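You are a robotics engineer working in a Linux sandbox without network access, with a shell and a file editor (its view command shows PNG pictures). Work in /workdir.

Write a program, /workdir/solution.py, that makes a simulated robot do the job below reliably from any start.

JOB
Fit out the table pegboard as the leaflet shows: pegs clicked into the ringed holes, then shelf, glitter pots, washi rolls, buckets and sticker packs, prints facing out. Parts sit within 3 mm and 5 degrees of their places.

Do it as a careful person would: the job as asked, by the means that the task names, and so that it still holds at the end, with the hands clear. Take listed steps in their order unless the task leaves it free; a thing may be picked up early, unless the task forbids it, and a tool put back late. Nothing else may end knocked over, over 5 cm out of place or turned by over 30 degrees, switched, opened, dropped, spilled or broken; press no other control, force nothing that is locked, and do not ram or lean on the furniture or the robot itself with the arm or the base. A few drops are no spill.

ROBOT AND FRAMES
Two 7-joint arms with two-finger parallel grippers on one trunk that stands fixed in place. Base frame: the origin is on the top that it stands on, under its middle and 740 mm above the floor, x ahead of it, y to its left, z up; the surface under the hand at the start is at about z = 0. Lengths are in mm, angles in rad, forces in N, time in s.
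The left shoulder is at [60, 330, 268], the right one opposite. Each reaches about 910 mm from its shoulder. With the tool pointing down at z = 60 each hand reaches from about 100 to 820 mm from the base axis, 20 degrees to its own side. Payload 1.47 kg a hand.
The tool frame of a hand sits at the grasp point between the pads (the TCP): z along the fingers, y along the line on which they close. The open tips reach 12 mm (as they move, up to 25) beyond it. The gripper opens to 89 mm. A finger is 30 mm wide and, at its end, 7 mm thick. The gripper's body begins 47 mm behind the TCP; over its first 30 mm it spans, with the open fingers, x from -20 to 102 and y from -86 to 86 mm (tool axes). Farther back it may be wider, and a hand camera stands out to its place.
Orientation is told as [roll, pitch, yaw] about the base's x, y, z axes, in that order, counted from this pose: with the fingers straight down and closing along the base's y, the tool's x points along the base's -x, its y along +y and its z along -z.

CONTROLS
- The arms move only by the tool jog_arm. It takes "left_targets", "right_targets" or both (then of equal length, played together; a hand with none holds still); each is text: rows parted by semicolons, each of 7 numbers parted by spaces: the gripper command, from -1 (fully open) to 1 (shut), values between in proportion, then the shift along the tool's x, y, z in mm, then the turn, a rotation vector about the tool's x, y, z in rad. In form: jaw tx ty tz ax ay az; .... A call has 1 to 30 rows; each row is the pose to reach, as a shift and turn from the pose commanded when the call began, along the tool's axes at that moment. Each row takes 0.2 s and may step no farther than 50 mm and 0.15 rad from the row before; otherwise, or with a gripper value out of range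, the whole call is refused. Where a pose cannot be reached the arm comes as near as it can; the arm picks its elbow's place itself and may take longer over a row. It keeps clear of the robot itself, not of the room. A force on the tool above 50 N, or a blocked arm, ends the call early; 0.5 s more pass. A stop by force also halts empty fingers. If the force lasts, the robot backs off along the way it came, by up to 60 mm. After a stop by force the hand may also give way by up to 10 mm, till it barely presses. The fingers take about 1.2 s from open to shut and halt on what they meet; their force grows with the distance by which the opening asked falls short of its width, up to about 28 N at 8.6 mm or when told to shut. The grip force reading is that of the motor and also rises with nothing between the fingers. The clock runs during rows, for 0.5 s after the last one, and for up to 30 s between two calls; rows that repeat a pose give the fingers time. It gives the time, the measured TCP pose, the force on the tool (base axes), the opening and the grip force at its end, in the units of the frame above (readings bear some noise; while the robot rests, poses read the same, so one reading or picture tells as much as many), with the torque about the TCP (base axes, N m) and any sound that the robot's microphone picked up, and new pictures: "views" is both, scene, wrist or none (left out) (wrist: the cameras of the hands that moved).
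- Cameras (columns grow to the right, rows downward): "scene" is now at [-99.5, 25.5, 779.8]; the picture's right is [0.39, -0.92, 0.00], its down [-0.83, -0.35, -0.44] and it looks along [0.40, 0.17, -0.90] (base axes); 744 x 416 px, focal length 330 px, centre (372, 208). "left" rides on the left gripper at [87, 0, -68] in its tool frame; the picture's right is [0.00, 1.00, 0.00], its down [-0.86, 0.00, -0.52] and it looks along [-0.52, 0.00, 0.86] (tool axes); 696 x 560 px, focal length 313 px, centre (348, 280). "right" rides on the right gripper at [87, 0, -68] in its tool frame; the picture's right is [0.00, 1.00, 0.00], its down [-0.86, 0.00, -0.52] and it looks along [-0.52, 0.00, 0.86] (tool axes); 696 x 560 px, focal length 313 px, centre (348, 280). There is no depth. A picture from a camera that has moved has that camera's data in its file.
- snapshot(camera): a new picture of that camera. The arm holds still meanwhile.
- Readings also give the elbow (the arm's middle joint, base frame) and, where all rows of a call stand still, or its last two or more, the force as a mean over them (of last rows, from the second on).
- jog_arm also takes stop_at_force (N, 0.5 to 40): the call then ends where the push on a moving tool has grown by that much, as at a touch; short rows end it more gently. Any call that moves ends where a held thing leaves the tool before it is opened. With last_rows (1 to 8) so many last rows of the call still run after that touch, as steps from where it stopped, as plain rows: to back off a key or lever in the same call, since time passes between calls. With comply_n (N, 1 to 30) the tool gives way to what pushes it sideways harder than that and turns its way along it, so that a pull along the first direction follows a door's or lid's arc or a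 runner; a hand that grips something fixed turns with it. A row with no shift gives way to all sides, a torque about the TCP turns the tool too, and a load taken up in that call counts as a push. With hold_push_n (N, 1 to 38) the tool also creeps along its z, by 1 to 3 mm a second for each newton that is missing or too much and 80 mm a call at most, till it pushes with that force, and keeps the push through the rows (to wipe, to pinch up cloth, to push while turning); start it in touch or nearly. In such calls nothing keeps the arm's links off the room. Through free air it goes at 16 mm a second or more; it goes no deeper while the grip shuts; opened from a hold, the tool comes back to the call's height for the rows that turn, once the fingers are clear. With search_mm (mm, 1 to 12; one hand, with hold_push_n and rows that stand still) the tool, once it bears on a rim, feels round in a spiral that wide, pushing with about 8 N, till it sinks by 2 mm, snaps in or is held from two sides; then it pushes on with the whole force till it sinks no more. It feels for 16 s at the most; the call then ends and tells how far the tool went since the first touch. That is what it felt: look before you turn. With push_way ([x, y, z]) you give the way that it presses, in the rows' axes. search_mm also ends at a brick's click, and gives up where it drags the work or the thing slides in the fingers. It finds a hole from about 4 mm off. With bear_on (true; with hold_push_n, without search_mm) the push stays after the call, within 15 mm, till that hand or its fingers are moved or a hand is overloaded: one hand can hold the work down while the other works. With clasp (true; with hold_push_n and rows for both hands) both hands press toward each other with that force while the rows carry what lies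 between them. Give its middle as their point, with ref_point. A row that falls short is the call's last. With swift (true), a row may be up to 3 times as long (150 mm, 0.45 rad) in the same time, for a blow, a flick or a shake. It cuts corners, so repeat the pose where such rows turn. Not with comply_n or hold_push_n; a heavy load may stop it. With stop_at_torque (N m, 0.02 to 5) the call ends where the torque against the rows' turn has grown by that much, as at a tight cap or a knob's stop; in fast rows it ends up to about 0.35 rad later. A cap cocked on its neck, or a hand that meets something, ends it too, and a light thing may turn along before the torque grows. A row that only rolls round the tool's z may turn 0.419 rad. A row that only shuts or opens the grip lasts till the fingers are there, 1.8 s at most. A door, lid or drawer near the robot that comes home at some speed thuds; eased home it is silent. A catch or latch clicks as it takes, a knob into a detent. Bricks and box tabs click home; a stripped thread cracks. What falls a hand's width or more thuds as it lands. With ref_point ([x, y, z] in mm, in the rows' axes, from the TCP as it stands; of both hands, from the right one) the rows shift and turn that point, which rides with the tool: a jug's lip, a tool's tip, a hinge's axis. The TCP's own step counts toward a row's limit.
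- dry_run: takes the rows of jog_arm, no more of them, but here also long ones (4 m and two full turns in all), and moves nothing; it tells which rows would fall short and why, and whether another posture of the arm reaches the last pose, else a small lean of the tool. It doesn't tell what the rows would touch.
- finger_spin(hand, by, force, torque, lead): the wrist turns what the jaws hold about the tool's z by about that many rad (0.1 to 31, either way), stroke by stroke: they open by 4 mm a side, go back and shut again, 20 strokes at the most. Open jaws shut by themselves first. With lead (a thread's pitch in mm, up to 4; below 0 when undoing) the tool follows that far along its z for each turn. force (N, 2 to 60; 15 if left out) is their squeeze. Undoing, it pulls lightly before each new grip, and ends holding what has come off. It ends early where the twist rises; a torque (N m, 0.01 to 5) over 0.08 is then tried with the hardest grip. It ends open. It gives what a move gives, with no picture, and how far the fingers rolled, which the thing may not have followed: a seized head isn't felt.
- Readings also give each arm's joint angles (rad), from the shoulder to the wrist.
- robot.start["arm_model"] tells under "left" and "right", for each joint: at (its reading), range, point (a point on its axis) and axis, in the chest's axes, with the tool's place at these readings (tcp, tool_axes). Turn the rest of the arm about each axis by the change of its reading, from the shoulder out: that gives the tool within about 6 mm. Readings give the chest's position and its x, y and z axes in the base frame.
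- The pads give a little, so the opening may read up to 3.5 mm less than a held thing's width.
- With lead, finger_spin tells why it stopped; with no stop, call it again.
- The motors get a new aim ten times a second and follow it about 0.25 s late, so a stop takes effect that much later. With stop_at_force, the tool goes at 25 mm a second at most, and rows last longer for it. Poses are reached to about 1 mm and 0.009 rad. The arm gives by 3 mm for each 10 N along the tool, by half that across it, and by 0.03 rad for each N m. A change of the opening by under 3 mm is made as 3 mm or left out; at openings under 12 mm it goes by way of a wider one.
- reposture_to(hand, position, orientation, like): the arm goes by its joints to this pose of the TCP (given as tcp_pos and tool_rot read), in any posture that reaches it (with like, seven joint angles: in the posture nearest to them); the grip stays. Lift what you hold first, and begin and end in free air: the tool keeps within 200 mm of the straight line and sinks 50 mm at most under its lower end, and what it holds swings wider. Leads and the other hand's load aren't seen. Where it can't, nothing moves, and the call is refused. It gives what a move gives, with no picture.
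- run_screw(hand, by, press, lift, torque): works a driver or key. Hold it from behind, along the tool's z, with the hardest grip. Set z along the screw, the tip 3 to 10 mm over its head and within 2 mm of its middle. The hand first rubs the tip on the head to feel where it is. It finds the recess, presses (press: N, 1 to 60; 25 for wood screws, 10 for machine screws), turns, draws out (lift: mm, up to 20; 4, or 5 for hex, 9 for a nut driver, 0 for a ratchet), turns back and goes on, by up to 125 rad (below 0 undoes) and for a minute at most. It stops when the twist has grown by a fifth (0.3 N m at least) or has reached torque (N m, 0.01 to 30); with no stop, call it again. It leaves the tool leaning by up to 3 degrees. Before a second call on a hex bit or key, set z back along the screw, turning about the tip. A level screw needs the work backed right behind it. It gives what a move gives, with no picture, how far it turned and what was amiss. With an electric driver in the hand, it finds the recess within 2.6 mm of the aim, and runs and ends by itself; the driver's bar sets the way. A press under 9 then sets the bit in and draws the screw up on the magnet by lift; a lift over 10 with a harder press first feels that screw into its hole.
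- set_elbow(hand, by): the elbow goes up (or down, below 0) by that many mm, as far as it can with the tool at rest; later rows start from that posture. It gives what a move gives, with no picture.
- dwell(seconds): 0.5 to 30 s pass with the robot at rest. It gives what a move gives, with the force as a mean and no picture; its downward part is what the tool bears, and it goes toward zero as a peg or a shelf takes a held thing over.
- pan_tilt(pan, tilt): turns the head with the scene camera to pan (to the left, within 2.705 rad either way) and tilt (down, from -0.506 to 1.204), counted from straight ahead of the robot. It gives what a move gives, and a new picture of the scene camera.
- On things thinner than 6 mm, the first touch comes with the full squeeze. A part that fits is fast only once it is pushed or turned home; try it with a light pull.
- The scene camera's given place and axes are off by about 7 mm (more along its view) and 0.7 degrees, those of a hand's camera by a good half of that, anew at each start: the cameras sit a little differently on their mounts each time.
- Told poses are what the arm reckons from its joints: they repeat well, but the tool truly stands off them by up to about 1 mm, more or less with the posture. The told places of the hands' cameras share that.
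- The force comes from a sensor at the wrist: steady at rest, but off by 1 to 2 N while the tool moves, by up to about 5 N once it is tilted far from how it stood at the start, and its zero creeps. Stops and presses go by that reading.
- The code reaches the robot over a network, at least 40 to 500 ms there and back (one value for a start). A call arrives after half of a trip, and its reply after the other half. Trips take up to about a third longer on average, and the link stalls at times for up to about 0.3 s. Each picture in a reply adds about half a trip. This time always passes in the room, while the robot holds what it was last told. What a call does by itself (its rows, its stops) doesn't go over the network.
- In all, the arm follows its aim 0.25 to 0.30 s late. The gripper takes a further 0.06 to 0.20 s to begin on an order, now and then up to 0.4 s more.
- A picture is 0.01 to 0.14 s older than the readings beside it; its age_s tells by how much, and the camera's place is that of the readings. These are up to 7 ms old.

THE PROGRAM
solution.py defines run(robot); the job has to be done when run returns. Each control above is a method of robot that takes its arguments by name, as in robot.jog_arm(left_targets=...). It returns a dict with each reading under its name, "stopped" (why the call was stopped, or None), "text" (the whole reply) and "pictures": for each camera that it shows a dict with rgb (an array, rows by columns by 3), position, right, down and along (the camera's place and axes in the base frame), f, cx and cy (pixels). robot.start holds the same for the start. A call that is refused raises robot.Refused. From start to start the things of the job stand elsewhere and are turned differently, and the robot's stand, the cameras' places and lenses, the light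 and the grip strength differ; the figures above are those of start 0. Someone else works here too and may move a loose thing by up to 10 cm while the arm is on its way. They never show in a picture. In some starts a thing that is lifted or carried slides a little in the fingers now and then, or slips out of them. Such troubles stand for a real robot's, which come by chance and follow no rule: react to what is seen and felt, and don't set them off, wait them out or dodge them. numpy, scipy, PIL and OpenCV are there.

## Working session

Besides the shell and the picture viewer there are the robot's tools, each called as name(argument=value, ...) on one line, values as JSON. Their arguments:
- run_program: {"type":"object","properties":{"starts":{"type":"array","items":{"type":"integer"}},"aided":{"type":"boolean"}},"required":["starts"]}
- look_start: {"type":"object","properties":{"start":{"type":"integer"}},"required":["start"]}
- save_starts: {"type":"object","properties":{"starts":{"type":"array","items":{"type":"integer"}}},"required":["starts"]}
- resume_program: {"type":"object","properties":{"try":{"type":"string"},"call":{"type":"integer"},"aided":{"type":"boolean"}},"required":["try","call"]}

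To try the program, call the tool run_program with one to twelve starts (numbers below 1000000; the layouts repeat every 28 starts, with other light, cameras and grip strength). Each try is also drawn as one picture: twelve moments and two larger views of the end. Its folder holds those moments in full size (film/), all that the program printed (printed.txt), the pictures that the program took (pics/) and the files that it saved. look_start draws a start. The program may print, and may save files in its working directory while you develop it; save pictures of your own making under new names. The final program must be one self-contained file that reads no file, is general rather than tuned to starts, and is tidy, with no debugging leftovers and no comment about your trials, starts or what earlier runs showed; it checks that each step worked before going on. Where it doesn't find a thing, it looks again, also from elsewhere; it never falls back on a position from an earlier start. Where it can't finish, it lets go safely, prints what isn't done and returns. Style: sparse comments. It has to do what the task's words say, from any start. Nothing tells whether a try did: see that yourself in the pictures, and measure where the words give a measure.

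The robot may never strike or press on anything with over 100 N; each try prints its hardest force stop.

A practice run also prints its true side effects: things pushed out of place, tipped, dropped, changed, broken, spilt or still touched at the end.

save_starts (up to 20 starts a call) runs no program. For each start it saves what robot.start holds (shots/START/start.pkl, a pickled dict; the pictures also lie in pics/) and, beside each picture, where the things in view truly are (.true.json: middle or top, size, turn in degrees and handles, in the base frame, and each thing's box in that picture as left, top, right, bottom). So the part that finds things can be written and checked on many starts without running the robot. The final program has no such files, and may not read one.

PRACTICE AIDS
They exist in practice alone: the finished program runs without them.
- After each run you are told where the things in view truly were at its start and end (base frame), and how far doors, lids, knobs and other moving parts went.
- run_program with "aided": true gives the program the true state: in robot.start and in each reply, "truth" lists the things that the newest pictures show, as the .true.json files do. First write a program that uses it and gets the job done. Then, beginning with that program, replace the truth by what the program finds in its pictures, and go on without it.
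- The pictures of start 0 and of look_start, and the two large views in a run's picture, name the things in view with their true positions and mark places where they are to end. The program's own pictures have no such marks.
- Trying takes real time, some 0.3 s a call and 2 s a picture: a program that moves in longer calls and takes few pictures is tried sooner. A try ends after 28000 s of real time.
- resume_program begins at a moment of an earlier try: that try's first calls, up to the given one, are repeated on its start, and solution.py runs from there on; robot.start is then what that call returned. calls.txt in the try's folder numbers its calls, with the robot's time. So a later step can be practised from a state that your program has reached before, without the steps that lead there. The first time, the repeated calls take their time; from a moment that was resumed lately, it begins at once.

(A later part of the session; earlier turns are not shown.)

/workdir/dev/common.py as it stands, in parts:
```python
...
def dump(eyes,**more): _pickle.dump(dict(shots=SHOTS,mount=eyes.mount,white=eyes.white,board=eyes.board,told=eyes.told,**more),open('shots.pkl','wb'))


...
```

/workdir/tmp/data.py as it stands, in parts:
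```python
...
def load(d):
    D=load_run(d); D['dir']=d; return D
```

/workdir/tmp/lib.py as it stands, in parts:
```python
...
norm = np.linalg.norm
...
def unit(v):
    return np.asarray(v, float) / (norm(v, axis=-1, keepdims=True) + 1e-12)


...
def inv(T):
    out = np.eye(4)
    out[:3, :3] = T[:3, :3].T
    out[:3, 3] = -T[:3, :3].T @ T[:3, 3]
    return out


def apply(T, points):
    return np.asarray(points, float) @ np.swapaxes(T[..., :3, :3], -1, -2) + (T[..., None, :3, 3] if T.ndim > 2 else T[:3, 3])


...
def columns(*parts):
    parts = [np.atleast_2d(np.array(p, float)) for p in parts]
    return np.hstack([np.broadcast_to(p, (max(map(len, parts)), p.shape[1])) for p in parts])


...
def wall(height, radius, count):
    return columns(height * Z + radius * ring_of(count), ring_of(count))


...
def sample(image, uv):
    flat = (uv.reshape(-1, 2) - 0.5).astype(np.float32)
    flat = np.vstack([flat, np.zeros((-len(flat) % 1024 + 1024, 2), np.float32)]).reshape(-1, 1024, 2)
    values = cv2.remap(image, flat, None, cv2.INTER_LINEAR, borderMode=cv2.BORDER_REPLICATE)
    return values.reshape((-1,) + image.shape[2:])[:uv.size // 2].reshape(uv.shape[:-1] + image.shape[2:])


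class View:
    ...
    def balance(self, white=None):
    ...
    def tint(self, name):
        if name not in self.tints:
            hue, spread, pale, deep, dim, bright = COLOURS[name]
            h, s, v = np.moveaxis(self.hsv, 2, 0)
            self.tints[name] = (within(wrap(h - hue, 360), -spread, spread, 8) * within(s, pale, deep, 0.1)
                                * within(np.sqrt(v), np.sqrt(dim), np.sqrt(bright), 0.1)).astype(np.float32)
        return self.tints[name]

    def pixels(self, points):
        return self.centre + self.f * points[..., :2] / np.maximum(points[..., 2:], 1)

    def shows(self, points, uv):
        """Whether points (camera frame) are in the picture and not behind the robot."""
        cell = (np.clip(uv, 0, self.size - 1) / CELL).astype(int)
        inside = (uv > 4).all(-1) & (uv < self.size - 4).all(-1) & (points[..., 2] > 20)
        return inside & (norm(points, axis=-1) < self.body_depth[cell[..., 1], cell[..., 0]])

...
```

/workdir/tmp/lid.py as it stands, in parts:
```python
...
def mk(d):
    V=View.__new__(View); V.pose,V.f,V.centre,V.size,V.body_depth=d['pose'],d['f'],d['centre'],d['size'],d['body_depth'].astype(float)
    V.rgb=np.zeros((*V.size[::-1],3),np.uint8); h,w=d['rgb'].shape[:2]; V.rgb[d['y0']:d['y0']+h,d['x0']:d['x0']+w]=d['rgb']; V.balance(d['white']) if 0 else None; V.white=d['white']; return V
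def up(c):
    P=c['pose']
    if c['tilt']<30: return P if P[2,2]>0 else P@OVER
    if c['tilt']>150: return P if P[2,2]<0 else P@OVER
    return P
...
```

View /workdir/tmp/m0.png

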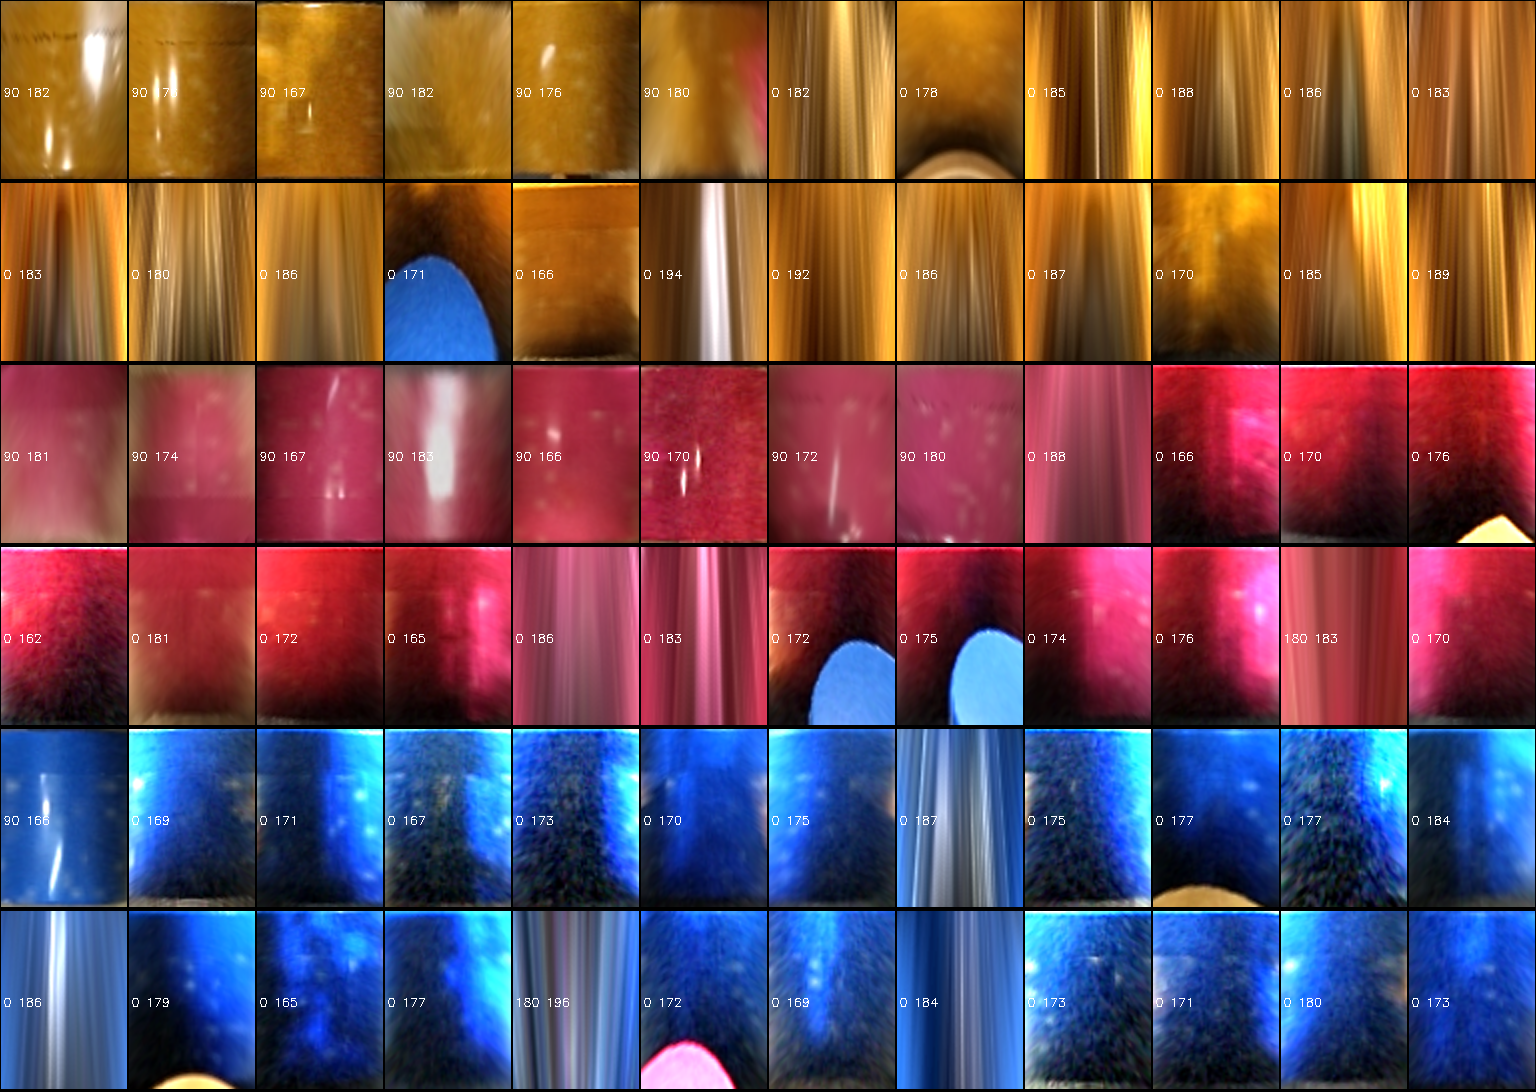

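```bash
cd /workdir && OMP_NUM_THREADS=1 timeout 200 python tmp/lid.py measure 0
```

```text
Counter({('check', 'pink', False): 80, ('check', 'blue', False): 74, ('check', 'gold', False): 71, ('measure', 'pink', False): 53, ('confirm', 'pink', False): 44, ('measure', 'blue', False): 43, ('confirm', 'blue', False): 39, ('measure', 'gold', False): 38, ('confirm', 'gold', False): 38, ('confirm', 'pink', True): 8, ('confirm', 'gold', True): 6, ('measure', 'gold', True): 1, ('confirm', 'blue', True): 1})
```

View /workdir/tmp/m0.png

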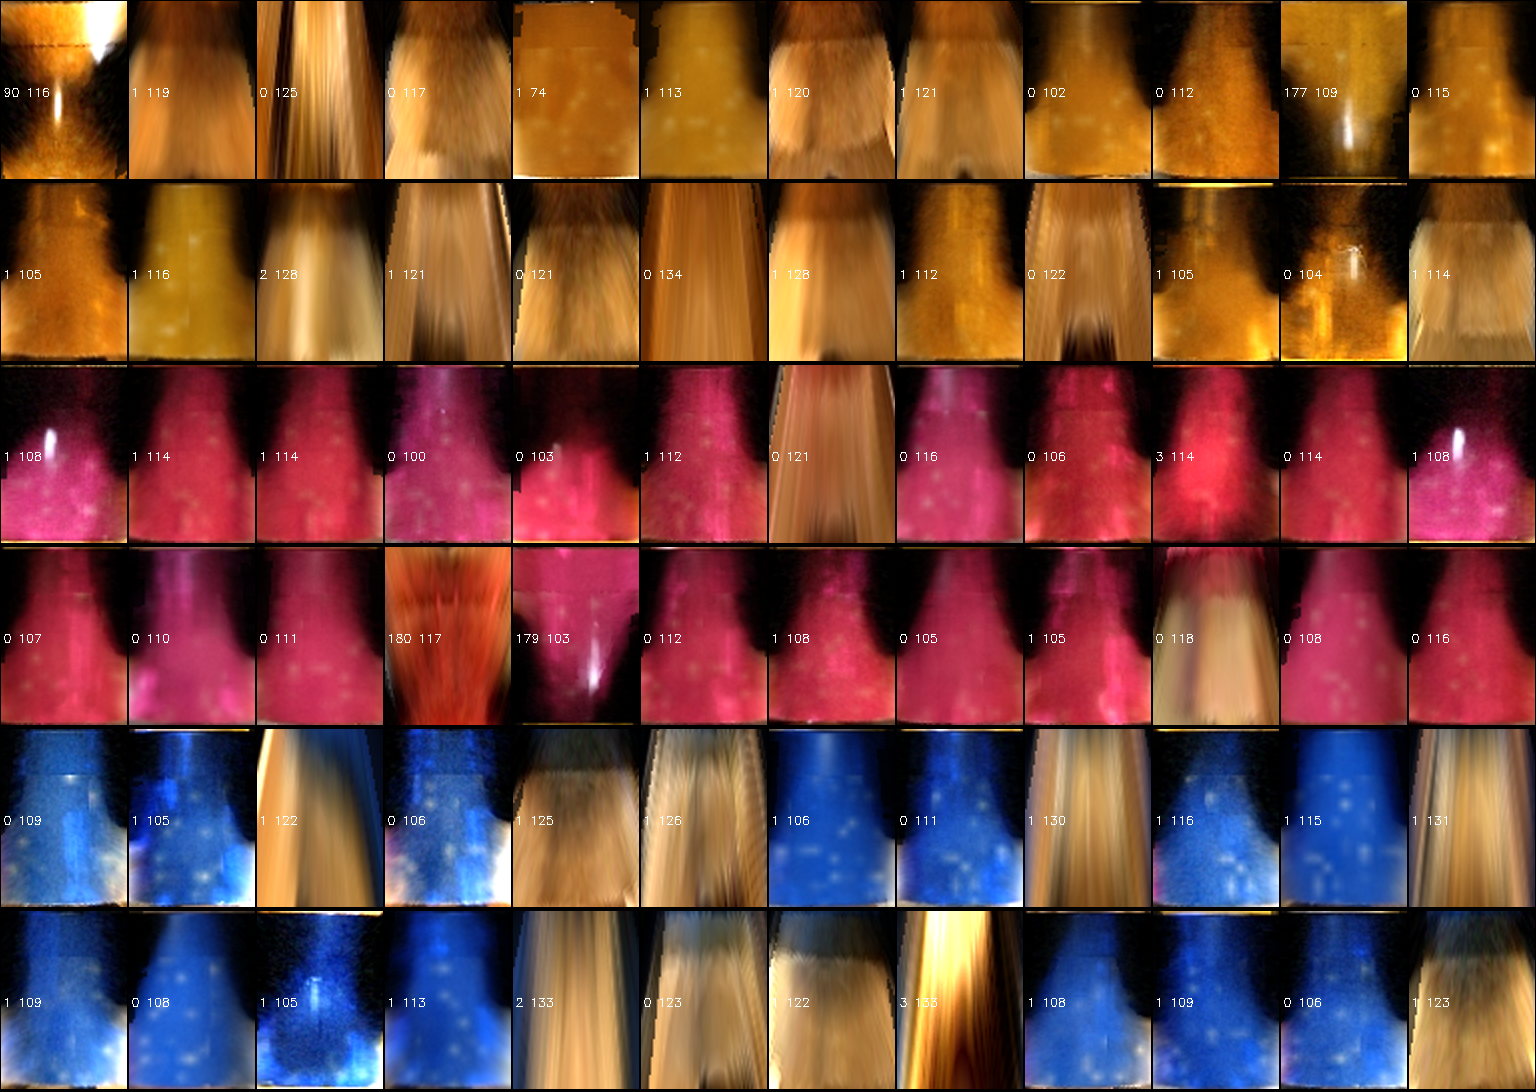

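```bash
cd /workdir && cat > tmp/lid2.py <<'EOF'
from lid import *
def zone(z0,z1): return np.vstack([wall(h,15,64) for h in np.arange(z0,z1+.1,1.2)])
def face(s): return columns(np.array([(x,y,22*s) for x in np.arange(-12,12.1,1.2) for y in np.arange(-12,12.1,1.2) if x*x+y*y<144]),s*Z)
Zs=[zone(13,19.5),face(1),zone(-8,8),zone(-19.5,-13),face(-1)]
def feats(V,P,col,sg=.85,c0=40,k=3.,fl=.004,hi=.07,cosm=.45):
    T=inv(V.pose)@P; sigma=sg*V.f/T[2,3]
    uv=V.pixels(T[:3,3]); 
    sm=cv2.GaussianBlur(V.rgb.astype(np.float32),(0,0),sigma); g=np.log(sm+c0).mean(2)
    xx,xy,yy=(cv2.Sobel(g,cv2.CV_32F,i,2-i,ksize=3,scale=sigma**2/4) for i in (2,1,0))
    an=np.hypot((xx-yy)/2,xy); br=np.maximum(-(xx+yy)/2-an,0); dk=np.maximum((xx+yy)/2-an,0)
    V.level=sm.max(2)+30; V.balance(V.white); own=cv2.erode(V.tint(col),np.ones((int(3*sigma)*2+1,)*2))
    out=[]
    for rows in Zs:
        p=apply(T,rows[:,:3]); uv=V.pixels(p); ok=V.shows(p,uv)&(((rows[:,3:]@T[:3,:3].T)*unit(p)).sum(1)<-cosm)&(sample(own,uv)>.3)
        out.append((sample(br,uv)[ok],sample(dk,uv)[ok],sample(V.level,uv)[ok]))
    return out
if __name__=='__main__':
    F=[]
    for c in S:
        if 30<c['tilt']<150: continue
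        for d in c['views']:
            if norm((d['pose']-c['pose'])[:3,3])<270: F.append((c['what'],c['colour'],c['run'],d['n'],norm((d['pose']-c['pose'])[:3,3]),feats(mk(d),up(c),c['colour'])))
    pickle.dump(F,open('tmp/lidF.pkl','wb'))
EOF
cat > tmp/lid3.py <<'EOF'
import pickle,numpy as np
np.set_printoptions(suppress=True,precision=1,linewidth=170)
F=pickle.load(open('tmp/lidF.pkl','rb'))
for col in ('gold','pink','blue'):
  for z,n in enumerate(('lidband','lidface','mid','lowband','botface')):
    v=[(np.percentile(f[5][z][0],97),np.percentile(f[5][z][1],97)) for f in F if f[1]==col and len(f[5][z][0])>50 and f[4]<200]
    if v: v=np.array(v)*1000; print(col,f'{n:8}',len(v),'bright',np.percentile(v[:,0],(10,25,50,75,90)),'dark',np.percentile(v[:,1],(10,50,90)),'diff',np.percentile(v[:,0]-v[:,1],(5,10,25,50,75,90,95)))
EOF
OMP_NUM_THREADS=1 timeout 500 python tmp/lid2.py && python tmp/lid3.py
```

```text
gold lidband  46 bright [ 1.9  3.2  5.2  7.9 11.7] dark [2.4 5.3 7.4] diff [-3.4 -3.1 -1.4  0.3  3.8  5.1  5.6]
gold lidface  85 bright [1.9 2.6 3.4 5.  6. ] dark [2.2 3.4 5.7] diff [-1.7 -1.3 -0.8 -0.   0.9  1.8  2.8]
gold mid      49 bright [ 6.7  7.7  9.4 11.3 13.8] dark [2.4 4.5 7.4] diff [ 0.3  1.4  2.6  4.8  6.7  9.4 11.8]
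gold lowband  13 bright [ 4.5  5.7  6.6 10.4 12.4] dark [4.5 5.5 6.9] diff [-4.3 -3.4 -0.6  1.5  5.7  6.2  7.4]
pink lidband  111 bright [ 2.4  3.5  5.4  9.  12.5] dark [2.1 5.4 9.2] diff [-5.9 -4.3 -2.9  0.4  4.5  7.9  9.4]
pink lidface  55 bright [1.7 2.3 3.6 4.6 6.2] dark [1.7 3.  5.4] diff [-0.8 -0.6 -0.2  0.3  0.9  1.3  1.9]
pink mid      121 bright [ 5.   7.5 10.2 13.2 15.7] dark [1.9 4.3 7.9] diff [-2.1 -0.8  1.3  6.2  9.6 11.7 12.5]
pink lowband  43 bright [ 6.5  7.9  9.9 11.3 12.8] dark [3.  5.5 8.8] diff [-2.8 -1.9  1.4  3.8  7.   8.6  9.5]
pink botface  4 bright [ 7.1  7.1  8.5 10.  10.3] dark [3.5 4.1 5.8] diff [1.  1.3 2.2 4.6 6.5 6.5 6.5]
blue lidband  92 bright [2.5 3.4 5.  7.2 9.7] dark [3.  6.  9.7] diff [-6.3 -5.8 -3.  -1.3  2.4  5.   7.7]
blue lidface  61 bright [2.  2.5 3.6 5.2 6.1] dark [2.  3.8 5.6] diff [-1.2 -1.1 -0.5  0.2  0.6  1.   2. ]
blue mid      95 bright [ 6.3  8.9 11.8 15.4 19. ] dark [3.  5.4 9.5] diff [-2.1 -1.2  2.6  6.2 10.3 14.3 17.2]
blue lowband  29 bright [ 7.2  9.4 13.3 15.7 20.3] dark [ 5.3  6.8 11.6] diff [-5.2 -2.2  1.6  3.9 10.1 14.4 15.8]
blue botface  3 bright [ 9.6  9.8 10.2 11.7 12.5] dark [7.3 7.4 7.5] diff [2.1 2.2 2.5 3.  4.4 5.2 5.5]
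```

```bash
cd /workdir && ls && wc -l parts/*.py
```

```text
__pycache__
build.sh
dev
log.txt
parts
pics
runs
shots
solution.py
start0
tmp
   104 parts/10_geom.py
   202 parts/20_arm.py
   329 parts/30_rig.py
   131 parts/40_shapes.py
   181 parts/45_kinds.py
   295 parts/50_sight.py
   194 parts/60_eyes.py
   253 parts/70_stock.py
   177 parts/75_hunt.py
   231 parts/80_plan.py
   464 parts/90_job.py
  2561 total
```

```bash
cd /workdir && cat parts/10_geom.py parts/45_kinds.py
```

```text
"""Fits out the table pegboard: pegs, shelf, glitter pots, washi rolls, buckets and sticker packs."""
import copy
import itertools
import warnings
from collections import namedtuple
from functools import partial

import cv2
import numpy as np
from scipy.optimize import least_squares
from scipy.spatial.transform import Rotation

HANDS = ("left", "right")
OTHER = {"left": "right", "right": "left"}
SIDE = {"left": 1.0, "right": -1.0}
X, Y, Z = np.eye(3)
DEG = np.pi / 180
norm = np.linalg.norm


class Trouble(Exception):
    """A step did not work; it may be tried again."""


class Refusal(Trouble):
    pass


class Impasse(Trouble):
    """It is no use to try again before other parts are out of the way."""


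# ---------------------------------------------------------------- poses (4 x 4, mm)

def unit(v):
    return np.asarray(v, float) / (norm(v, axis=-1, keepdims=True) + 1e-12)


def heading(angle):
    return np.array([np.cos(angle), np.sin(angle), 0.0])


def shift(v):
    T = np.eye(4)
    T[:3, 3] = v
    return T


def turn(rotvec):
    T = np.eye(4)
    T[:3, :3] = cv2.Rodrigues(np.array(rotvec, float))[0]
    return T


def frame(origin, z, x):
    z = unit(z)
    x = unit(x - z * np.dot(x, z))
    T = shift(origin)
    T[:3, :3] = np.stack([x, np.cross(z, x), z], 1)
    return T


def inv(T):
    out = np.eye(4)
    out[:3, :3] = T[:3, :3].T
    out[:3, 3] = -T[:3, :3].T @ T[:3, 3]
    return out


def apply(T, points):
    return np.asarray(points, float) @ np.swapaxes(T[..., :3, :3], -1, -2) + (T[..., None, :3, 3] if T.ndim > 2 else T[:3, 3])


def rotvec_of(T):
    return Rotation.from_matrix(T[..., :3, :3]).as_rotvec()


def angle_between(a, b):
    return float(np.arccos(np.clip(np.dot(unit(a), unit(b)), -1, 1)))


def gap(A, B):
    return float(norm(A[:3, 3] - B[:3, 3])), float(norm(rotvec_of(inv(A) @ B)))


def blend(A, B, s):
    T = A @ turn(rotvec_of(inv(A) @ B) * s)
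    T[:3, 3] = A[:3, 3] * (1 - s) + B[:3, 3] * s
    return T


def line(poses, step=12.0, twist=0.08):
    out = [poses[0]]
    for A, B in zip(poses, poses[1:]):
        d, a = gap(A, B)
        n = max(1, int(np.ceil(max(d / step, a / twist))))
        out += [blend(A, B, (i + 1) / n) for i in range(n)]
    return np.array(out)


def wrap(angle, period=2 * np.pi):
    return (angle + period / 2) % period - period / 2


Grasp = namedtuple("Grasp", "pose width gape cost")
MAKESHIFT = 5.0
DOWN = frame((0, 0, 0), -Z, X)
UPRIGHT, ON_SIDE, OVER = np.eye(4), turn(Y * np.pi / 2), turn(X * np.pi)


def spins(count):
    return np.array([turn(Z * 2 * np.pi * k / count) for k in range(count)])


ROUND = np.vstack([spins(24), OVER @ spins(24)])


def grasps(points, tilts, bite, width, gape, cost=0.0, turns=(0, 180), axes=np.eye(4)):
    """The tool comes down the z of axes, tilted about the line on which it closes; its tips pass each point by bite."""
    return [Grasp(shift(p) @ axes @ turn(Z * a * DEG) @ turn(Y * t * DEG) @ DOWN @ shift((bite - fingertip(width)) * Z), width, gape, cost)
            for p, t, a in itertools.product(points, tilts, turns)]


def pinches(points, depths, width, gape, cost=0.0, turns=(0, 180), axes=np.eye(4), tilts=(0, 22, 42, 60)):
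    """Makeshift grasps, tilted with the camera up: the lowest corners of the fingers pass each point by a depth, the greater the better."""
    return [Grasp(shift(p) @ axes @ turn(Z * a * DEG) @ shift(-depth * Z) @ turn(-Y * t * DEG) @ DOWN @ shift((15 * np.sign(t), 0, -fingertip(width))),
                  width, gape, MAKESHIFT + cost + abs(t) / 40 + norm(p) / 50 + 1.5 * n)
            for p, t, a, (n, depth) in itertools.product(points, tilts, turns, enumerate(depths))]


def tiptoe(T):
    """The pose, turned like T, that has the lowest edge of the shut fingers at the origin."""
    corners = apply(T, [(x, y, fingertip(0)) for x in (15, -15) for y in (7, -7)])
    return shift(-corners[corners[:, 2] < corners[:, 2].min() + 0.5].mean(0)) @ T


def both(*values):
    return [s * v for v in values for s in ((1, -1) if v else (1,))]


def resting(height, pose=np.eye(4), yaws=1, period=360):
    return [turn(Z * k * period / yaws * DEG) @ shift(height * Z) @ pose for k in range(yaws)]


class Kind(Shape):
    """A shape that can be handled: its grasps, its like poses, the ways it can rest and its way onto the board."""

    def __init__(self, edges, patches, solids, tubes=(), rests=(), spacing=6.0, sure=0.6, stands=None, lean=np.eye(4), **handling):
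        super().__init__(edges, patches, solids, tubes, rests, spacing, sure)
        self.stands, self.lean = stands or rests, lean
        self.load = self.balls()
        self.grasps, self.pinches, self.twins = handling["grasps"], handling["pinches"], handling["twins"]
        self.falls, self.entry, self.lift = handling["falls"], handling["entry"], handling["lift"]

    def squared(self, pose):
        """A round thing that lies is given the spin at which its grasps come straight down."""
        return frame(pose[:3, 3], pose[:3, 2], -Z) if self.twins is ROUND and abs(pose[2, 2]) < 0.8 else pose

    def aligned(self, pose, to):
        """Of the poses in which the thing looks the same, the one that is turned least from to."""
        pose = max(pose @ self.twins, key=lambda T: np.trace(T[:3, :3].T @ to[:3, :3]))
        return frame(pose[:3, 3], pose[:3, 2], to[:3, 0]) if self.twins is ROUND else pose


def points_on(xs, ys, zs, normal):
    return columns(np.array(list(itertools.product(xs, ys, zs)), float), normal)


def rectangle(length, width, height, count):
    corners = [(a * length / 2, b * width / 2, height) for a, b in ((1, 1), (-1, 1), (-1, -1), (1, -1))]
    return np.vstack([edge(corners[i - 1], corners[i], Z, Z, count) for i in range(4)])


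def handle(count):
    angles = np.linspace(0.1, np.pi - 0.1, count)
    centres = np.stack([27.5 * np.cos(angles), 0 * angles, 4.7 + 41 * np.sin(angles)], 1)
    return columns(centres, unit(np.stack([-27.5 * np.sin(angles), 0 * angles, 41 * np.cos(angles)], 1)), 1.1, 0)


def tray(edges, wood, insert):
    border = [(x, y) for x in both(1) for y in both(0, 0.4, 0.8)] + [(x, y) for y in both(1) for x in both(0, 0.4, 0.8)]
    inner, outer = (columns([(*np.where(np.abs(p) == 1, TRAY_INSIDE + d, TRAY_INSIDE) * p, z) for p in border], Z) for d, z in ((-9, 6), (14, 0)))
    rims = [box(shift((x, 0, 6)), (5, 260, 13.5)) for x in both(137.5)] + [box(shift((0, y, 6)), (280, 5, 13.5)) for y in both(127.5)]
    return Shape([rectangle(*TRAY_INSIDE * 2, 12.5, 16), rectangle(279, 259, 12.5, 8), *edges], {"dim": inner, "light": outer, "wood": wood},
                 rims + [insert], rests=resting(0, yaws=48), spacing=16, sure=0.6)


TRAY_FLOOR, BLOCK_TOP, TRAY_INSIDE = 6.0, 24.0, np.array([135.5, 125.5])
BLOCK, RACK = shift((60, 45, 0)), shift((95, 0, TRAY_FLOOR)) @ turn(Z * np.pi / 2)
SOCKETS = [BLOCK @ shift((x, y, 48.5)) for x in (-45, 0, 45) for y in (-45, 0, 45)]
ASKEW = [np.eye(4)] + [shift(-24.5 * Z) @ turn(way * tilt * DEG) @ shift(38 * Z) for way in ring_of(12) for tilt in (8, 16, 24)]
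PEG_TRAY = tray([moved(BLOCK, rectangle(120, 120, BLOCK_TOP, 14))], moved(BLOCK, points_on(both(22, 55), both(22, 55), [BLOCK_TOP], Z)),
                box(BLOCK @ shift(15 * Z), (120, 120, 19)))
RACK_TRAY = tray([moved(RACK @ shift(y * Y), rectangle(200, 8.5, 16, 10)[np.r_[10:20, 30:40]]) for y in both(7.75)],
                 moved(RACK, points_on(np.linspace(-94, 94, 11), both(7.75), [16], Z)), box(RACK @ shift(8 * Z), (200, 25, 17)))

PEG = Kind(
    [rim(s * 42.3 * Z, 5.5, 14, s * Z) for s in (1, -1)],
    {"own": np.vstack([wall(h, 6, 6) for h in (-36, -18, 0, 18, 36)])},
    [drum(np.eye(4), 12, 85)], [tube(0 * Z, np.linspace(-38, 38, 12), 6)],
    grasps=[g for tilts, cost in (([25], 0), ([12, 35], 0.3), ([-15, -25], 1.0)) for g in grasps([22.5 * Z], tilts, 17, 12, 28, cost, [0])]
    + grasps([12 * Z], [-66], -1.5, 12, 28, 3, [0]) + grasps([12 * Z], [-78], 1.5, 12, 28, 3, [0]),
    pinches=pinches([z * Z for z in both(0, 18, 35)], (4, 0.5), 12, 20, 0, [0], ON_SIDE)
    + pinches([y * Y for y in both(0, 11, 15)], (3.5, -1), 85, 89, 2.5, [90], ON_SIDE, (0,)) + grasps([30 * Z], [0], 10, 12, 28, MAKESHIFT, [0]),
    twins=ROUND, rests=[], spacing=5, sure=0.63, falls=[ON_SIDE] * 9 + [UPRIGHT],
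    stands=resting(6, ON_SIDE, 4, 180), entry=[(-52, 0, 0)], lift=95)
PRESSES = [g for tilt in (0, *both(12, 22)) for g in grasps([42.5 * Z], [tilt], 0, 0, 0, abs(tilt) / 15, [0])]

POT = Kind(
    [rim(s * 22 * Z, 15, 22, s * Z) for s in (1, -1)],
    {"own": np.vstack([columns(s * 22 * Z + 9 * ring_of(5), s * Z) for s in (1, -1)] + [wall(h, 15, 8) for h in (-11, 11)]),
     "other": np.vstack([columns(36 * ring_of(8), s * Z) for s in (1, -1)])},
    [drum(np.eye(4), 30, 44)], [tube(0 * Z, np.linspace(-18, 18, 7), 15)],
    grasps=grasps([9 * Z], both(35), 10, 30, 43, 0, [0]) + grasps([9 * Z], both(22, 50), 10, 30, 43, 0.3, [0])
    + grasps([8 * Z], both(62), 6, 30, 43, 2, [0]),
    pinches=pinches([z * Z for z in both(0, 14)], (8, 1), 30, 40, 0, [0], ON_SIDE) + pinches([14 * Z], (6, 0), 30, 40, 0, [0], tilts=(0,))
    + pinches([y * Y for y in both(0, 12)], (6, -5), 44, 55, 0.5, [90], ON_SIDE, (0,)),
    twins=ROUND, rests=resting(22), stands=resting(22) + resting(15, ON_SIDE, 4, 180), falls=[ON_SIDE, ON_SIDE, UPRIGHT],
    lean=shift(0.7 * Y), entry=[(-25, 0, 40), (0, 0, 12)], lift=60)

ROLL = Kind(
    [rim(s * 7.5 * Z, r, n, s * Z, r > 20) for s in (1, -1) for r, n in ((22, 24), (16.8, 16), (14.5, 16))],
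    {"own": np.vstack([columns(s * 7.5 * Z + 19.3 * ring_of(10), s * Z) for s in (1, -1)] + [wall(0, 22, 10)]),
     "core": np.vstack([columns(s * 7.5 * Z + 15.7 * ring_of(12), s * Z) for s in (1, -1)]),
     "other": np.vstack([columns(34 * ring_of(8), s * Z) for s in (1, -1)])},
    [drum(np.eye(4), 44, 15)], [tube(0 * Z, (-3, 3), 22)],
    grasps=[g for tilts, bite, cost in (([0], 4.5, 0), (both(12), 3, 0.1), (both(24), 0.5, 0.8), ([-55], 8, 3))
            for g in grasps([0 * Z], tilts, bite, 44, 56, cost, [0])] + grasps([7 * X, -7 * X], [0], 4.5, 44, 56, 0.8, [0]),
    pinches=pinches([0 * Z], (5, -2), 44, 53, 0, [0]) + pinches([0 * Z], (7,), 44, 54, 0, [0], ON_SIDE, both(0, 22, 42))
    + pinches([0 * Z], (-6,), 15, 27, 0.5, [90], ON_SIDE, (0,)),
    twins=ROUND, rests=resting(7.5), spacing=3.5, falls=[ON_SIDE, UPRIGHT],
    entry=[(-54, 0, 8.5), (0, 0, 6)], lift=55)

BUCKET = Kind(
    [rim(10 * Z, 25.9, 28, wall=False), rim(-48 * Z, 21.4, 16, -Z)],
    {"own": np.vstack([wall(h, r, 10) for h, r in ((-34, 22.5), (-21, 23.5), (5, 25.5))] + [columns(10 * Z + 25.4 * ring_of(10), Z)]),
     "dark": columns(10 * Z + 18 * ring_of(8), Z)},
    [drum(shift(-19 * Z), 51, 58), box(shift(29 * Z), (59, 5, 38))], [tube(0 * Z, np.linspace(-42, 2, 8), np.linspace(21.9, 25.3, 8)), handle(19)],
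    grasps=[g for a in (0, *both(15, 30, 45, 67), 90) for t in both(*((45, 56, 68) if abs(a) < 50 else (68,)))
            for g in grasps([-(6 + 15 / np.sin(abs(t) * DEG)) * Z], [t], 11, 49.5, 70, abs(a) / 40 + abs(abs(t) - 56) / 40, [90 + a])],
    pinches=[g for a in range(0, 180, 20) for z, width in ((-8, 50), (-30, 46.5))
             for g in pinches([z * Z], (10,), width, 64, 0, (0, 180), turn(Z * a * DEG) @ ON_SIDE, (0, 25, 45, 60))]
    + [g for a in both(0, 18, 36) for s in (1, -1)
       for g in pinches([-19 * Z], (-11 - a * a / 260,), 58, 70, 1, axes=turn(Z * a * DEG) @ turn(X * s * np.pi / 2), tilts=(0,))]
    + pinches([0 * Z], (8,), 51, 64, tilts=(0, 22)),
    twins=spins(2), rests=resting(48), spacing=4, sure=0.55,
    stands=resting(48, yaws=6, period=180) + [T for a in (90, 40, 140) for T in resting(23.7, turn(Y * 86 * DEG) @ turn(Z * a * DEG), 6)],
    falls=[turn(Y * a * DEG) @ turn(Z * b * DEG) for a in (0, 45, 85, 85) for b in range(0, 180, 30)],
    entry=[(-50, 0, 14), (0, 0, 12)], lift=60)
HANDLE = Shape([np.zeros((0, 12))], {}, tubes=[handle(41)])

PACK = Kind(
    [cuboid((62, 4, 95), spacing=6)] + [moved(shift((0, s * 2, 33)) @ turn(-X * s * np.pi / 2), rim(0 * Z, 8.5, 12, wall=False)) for s in (1, -1)],
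    {"own": np.vstack([points_on(both(16, 27), [2 * s], (42, 34, 26), s * Y) for s in (1, -1)]
                      + [points_on(both(28.5), [2 * s], (10, -10), s * Y) for s in (1, -1)]),
     "vivid": points_on((0, *both(18.6)), [-2], (2.6, -16), -Y), "own back": points_on((0, *both(18.6)), [2], (2.6, -16, -34.6), Y)},
    [box(np.eye(4), (62, 4, 95))],
    grasps=[g for tilts, bite, cost in (([0], 7, 0), (both(12), 5, 0.3), (both(22), 3, 0.8))
            for g in grasps([(x, 0, 39.5) for x in both(27)], tilts, bite, 4, 16, cost)],
    pinches=[g for s in (1, -1) for g in pinches([z * Z for z in both(0, 20, 38)], (4.4, 1.3), 62, 72, 0, both(90), turn(X * s * np.pi / 2))]
    + [g for p, axes in (((20, 0, 0), ON_SIDE), ((-20, 0, 0), inv(ON_SIDE)), ((0, 0, -36), OVER))
       for g in grasps([p], both(0, 25), 6, 4, 16, MAKESHIFT, axes=axes)],
    twins=spins(1), rests=[], sure=0.55, stands=[T for s in (1, -1) for T in resting(2, turn(X * s * np.pi / 2), 4)],
    falls=[turn(X * a * DEG) for a in both(90, 90, 90, 40)],
    lean=shift((0, -0.7, 41.5)) @ turn(X * 12.5 * DEG) @ shift(-41.5 * Z), entry=[(-58, 0, 2.5), (0, 0, 2.5)], lift=45)

SHELF = Kind(
    [cuboid((190, 54, 15), (0, 0, 4))] + [rim((x, 0, 11.5), 16, 20, wall=False) for x in (-60, 0, 60)]
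    + [edge((x, -27, -11.5), (x, 27, -11.5), -Z, -Z, 6) for x in both(81, 88)],
    {"own": np.vstack([points_on(both(30, 86), (-19, 0, 19), [11.5], Z), points_on((-60, 0, 60), both(22), [11.5], Z),
                       points_on(both(0, 30, 60), (-19, 0, 19), [-3.5], -Z)] + [points_on(both(20, 55, 85), [27 * s], [4], s * Y) for s in (1, -1)]),
     "other": np.vstack([points_on(xs, ys, [4], s * Z) for xs, ys in ((both(0, 70), both(44)), (both(112), both(12))) for s in (1, -1)])},
    [box(shift(4 * Z), (190, 54, 15))] + [box(shift((x, 0, -7.5)), (10, 54, 8)) for x in both(83)],
    grasps=grasps([(x, 0, 4) for x in both(42)], [0, *both(18, 34)], 4.5, 54, 70)
    + grasps([(x, 0, 4) for x in both(42)], [0, *both(12)], 3, 54, 70, 2, axes=OVER)
    + [g._replace(cost=abs(t) / 50 + abs(x) / 60) for x in (0, *both(30)) for t in (0, *both(18, 36, 52))
       for g in grasps([(x, 16, 4)], [t], 11, 15, 34, axes=turn(-X * np.pi / 2))]
    + grasps([(x, 16, 4) for x in both(30)], both(0, 12), 3, 15, 30, 3, axes=turn(-X * np.pi / 2)),
    pinches=[g for axes in (UPRIGHT, OVER) for g in pinches([(x, 0, 4) for x in both(0, 30, 60, 85)], (5, -2), 54, 65, 0, [0], axes, (0, 22, 42))],
    twins=spins(2), rests=resting(11.5, yaws=18, period=180), spacing=10, sure=0.67,
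    stands=resting(11.5, yaws=6, period=180) + resting(11.5, OVER, 4, 180) + resting(27, turn(X * np.pi / 2), 4, 180),
    falls=[UPRIGHT, UPRIGHT, OVER, turn(X * np.pi / 2)],
    lean=shift(1.0 * Y), entry=[(-60, 0, 18), (0, 0, 12)], lift=60)
```

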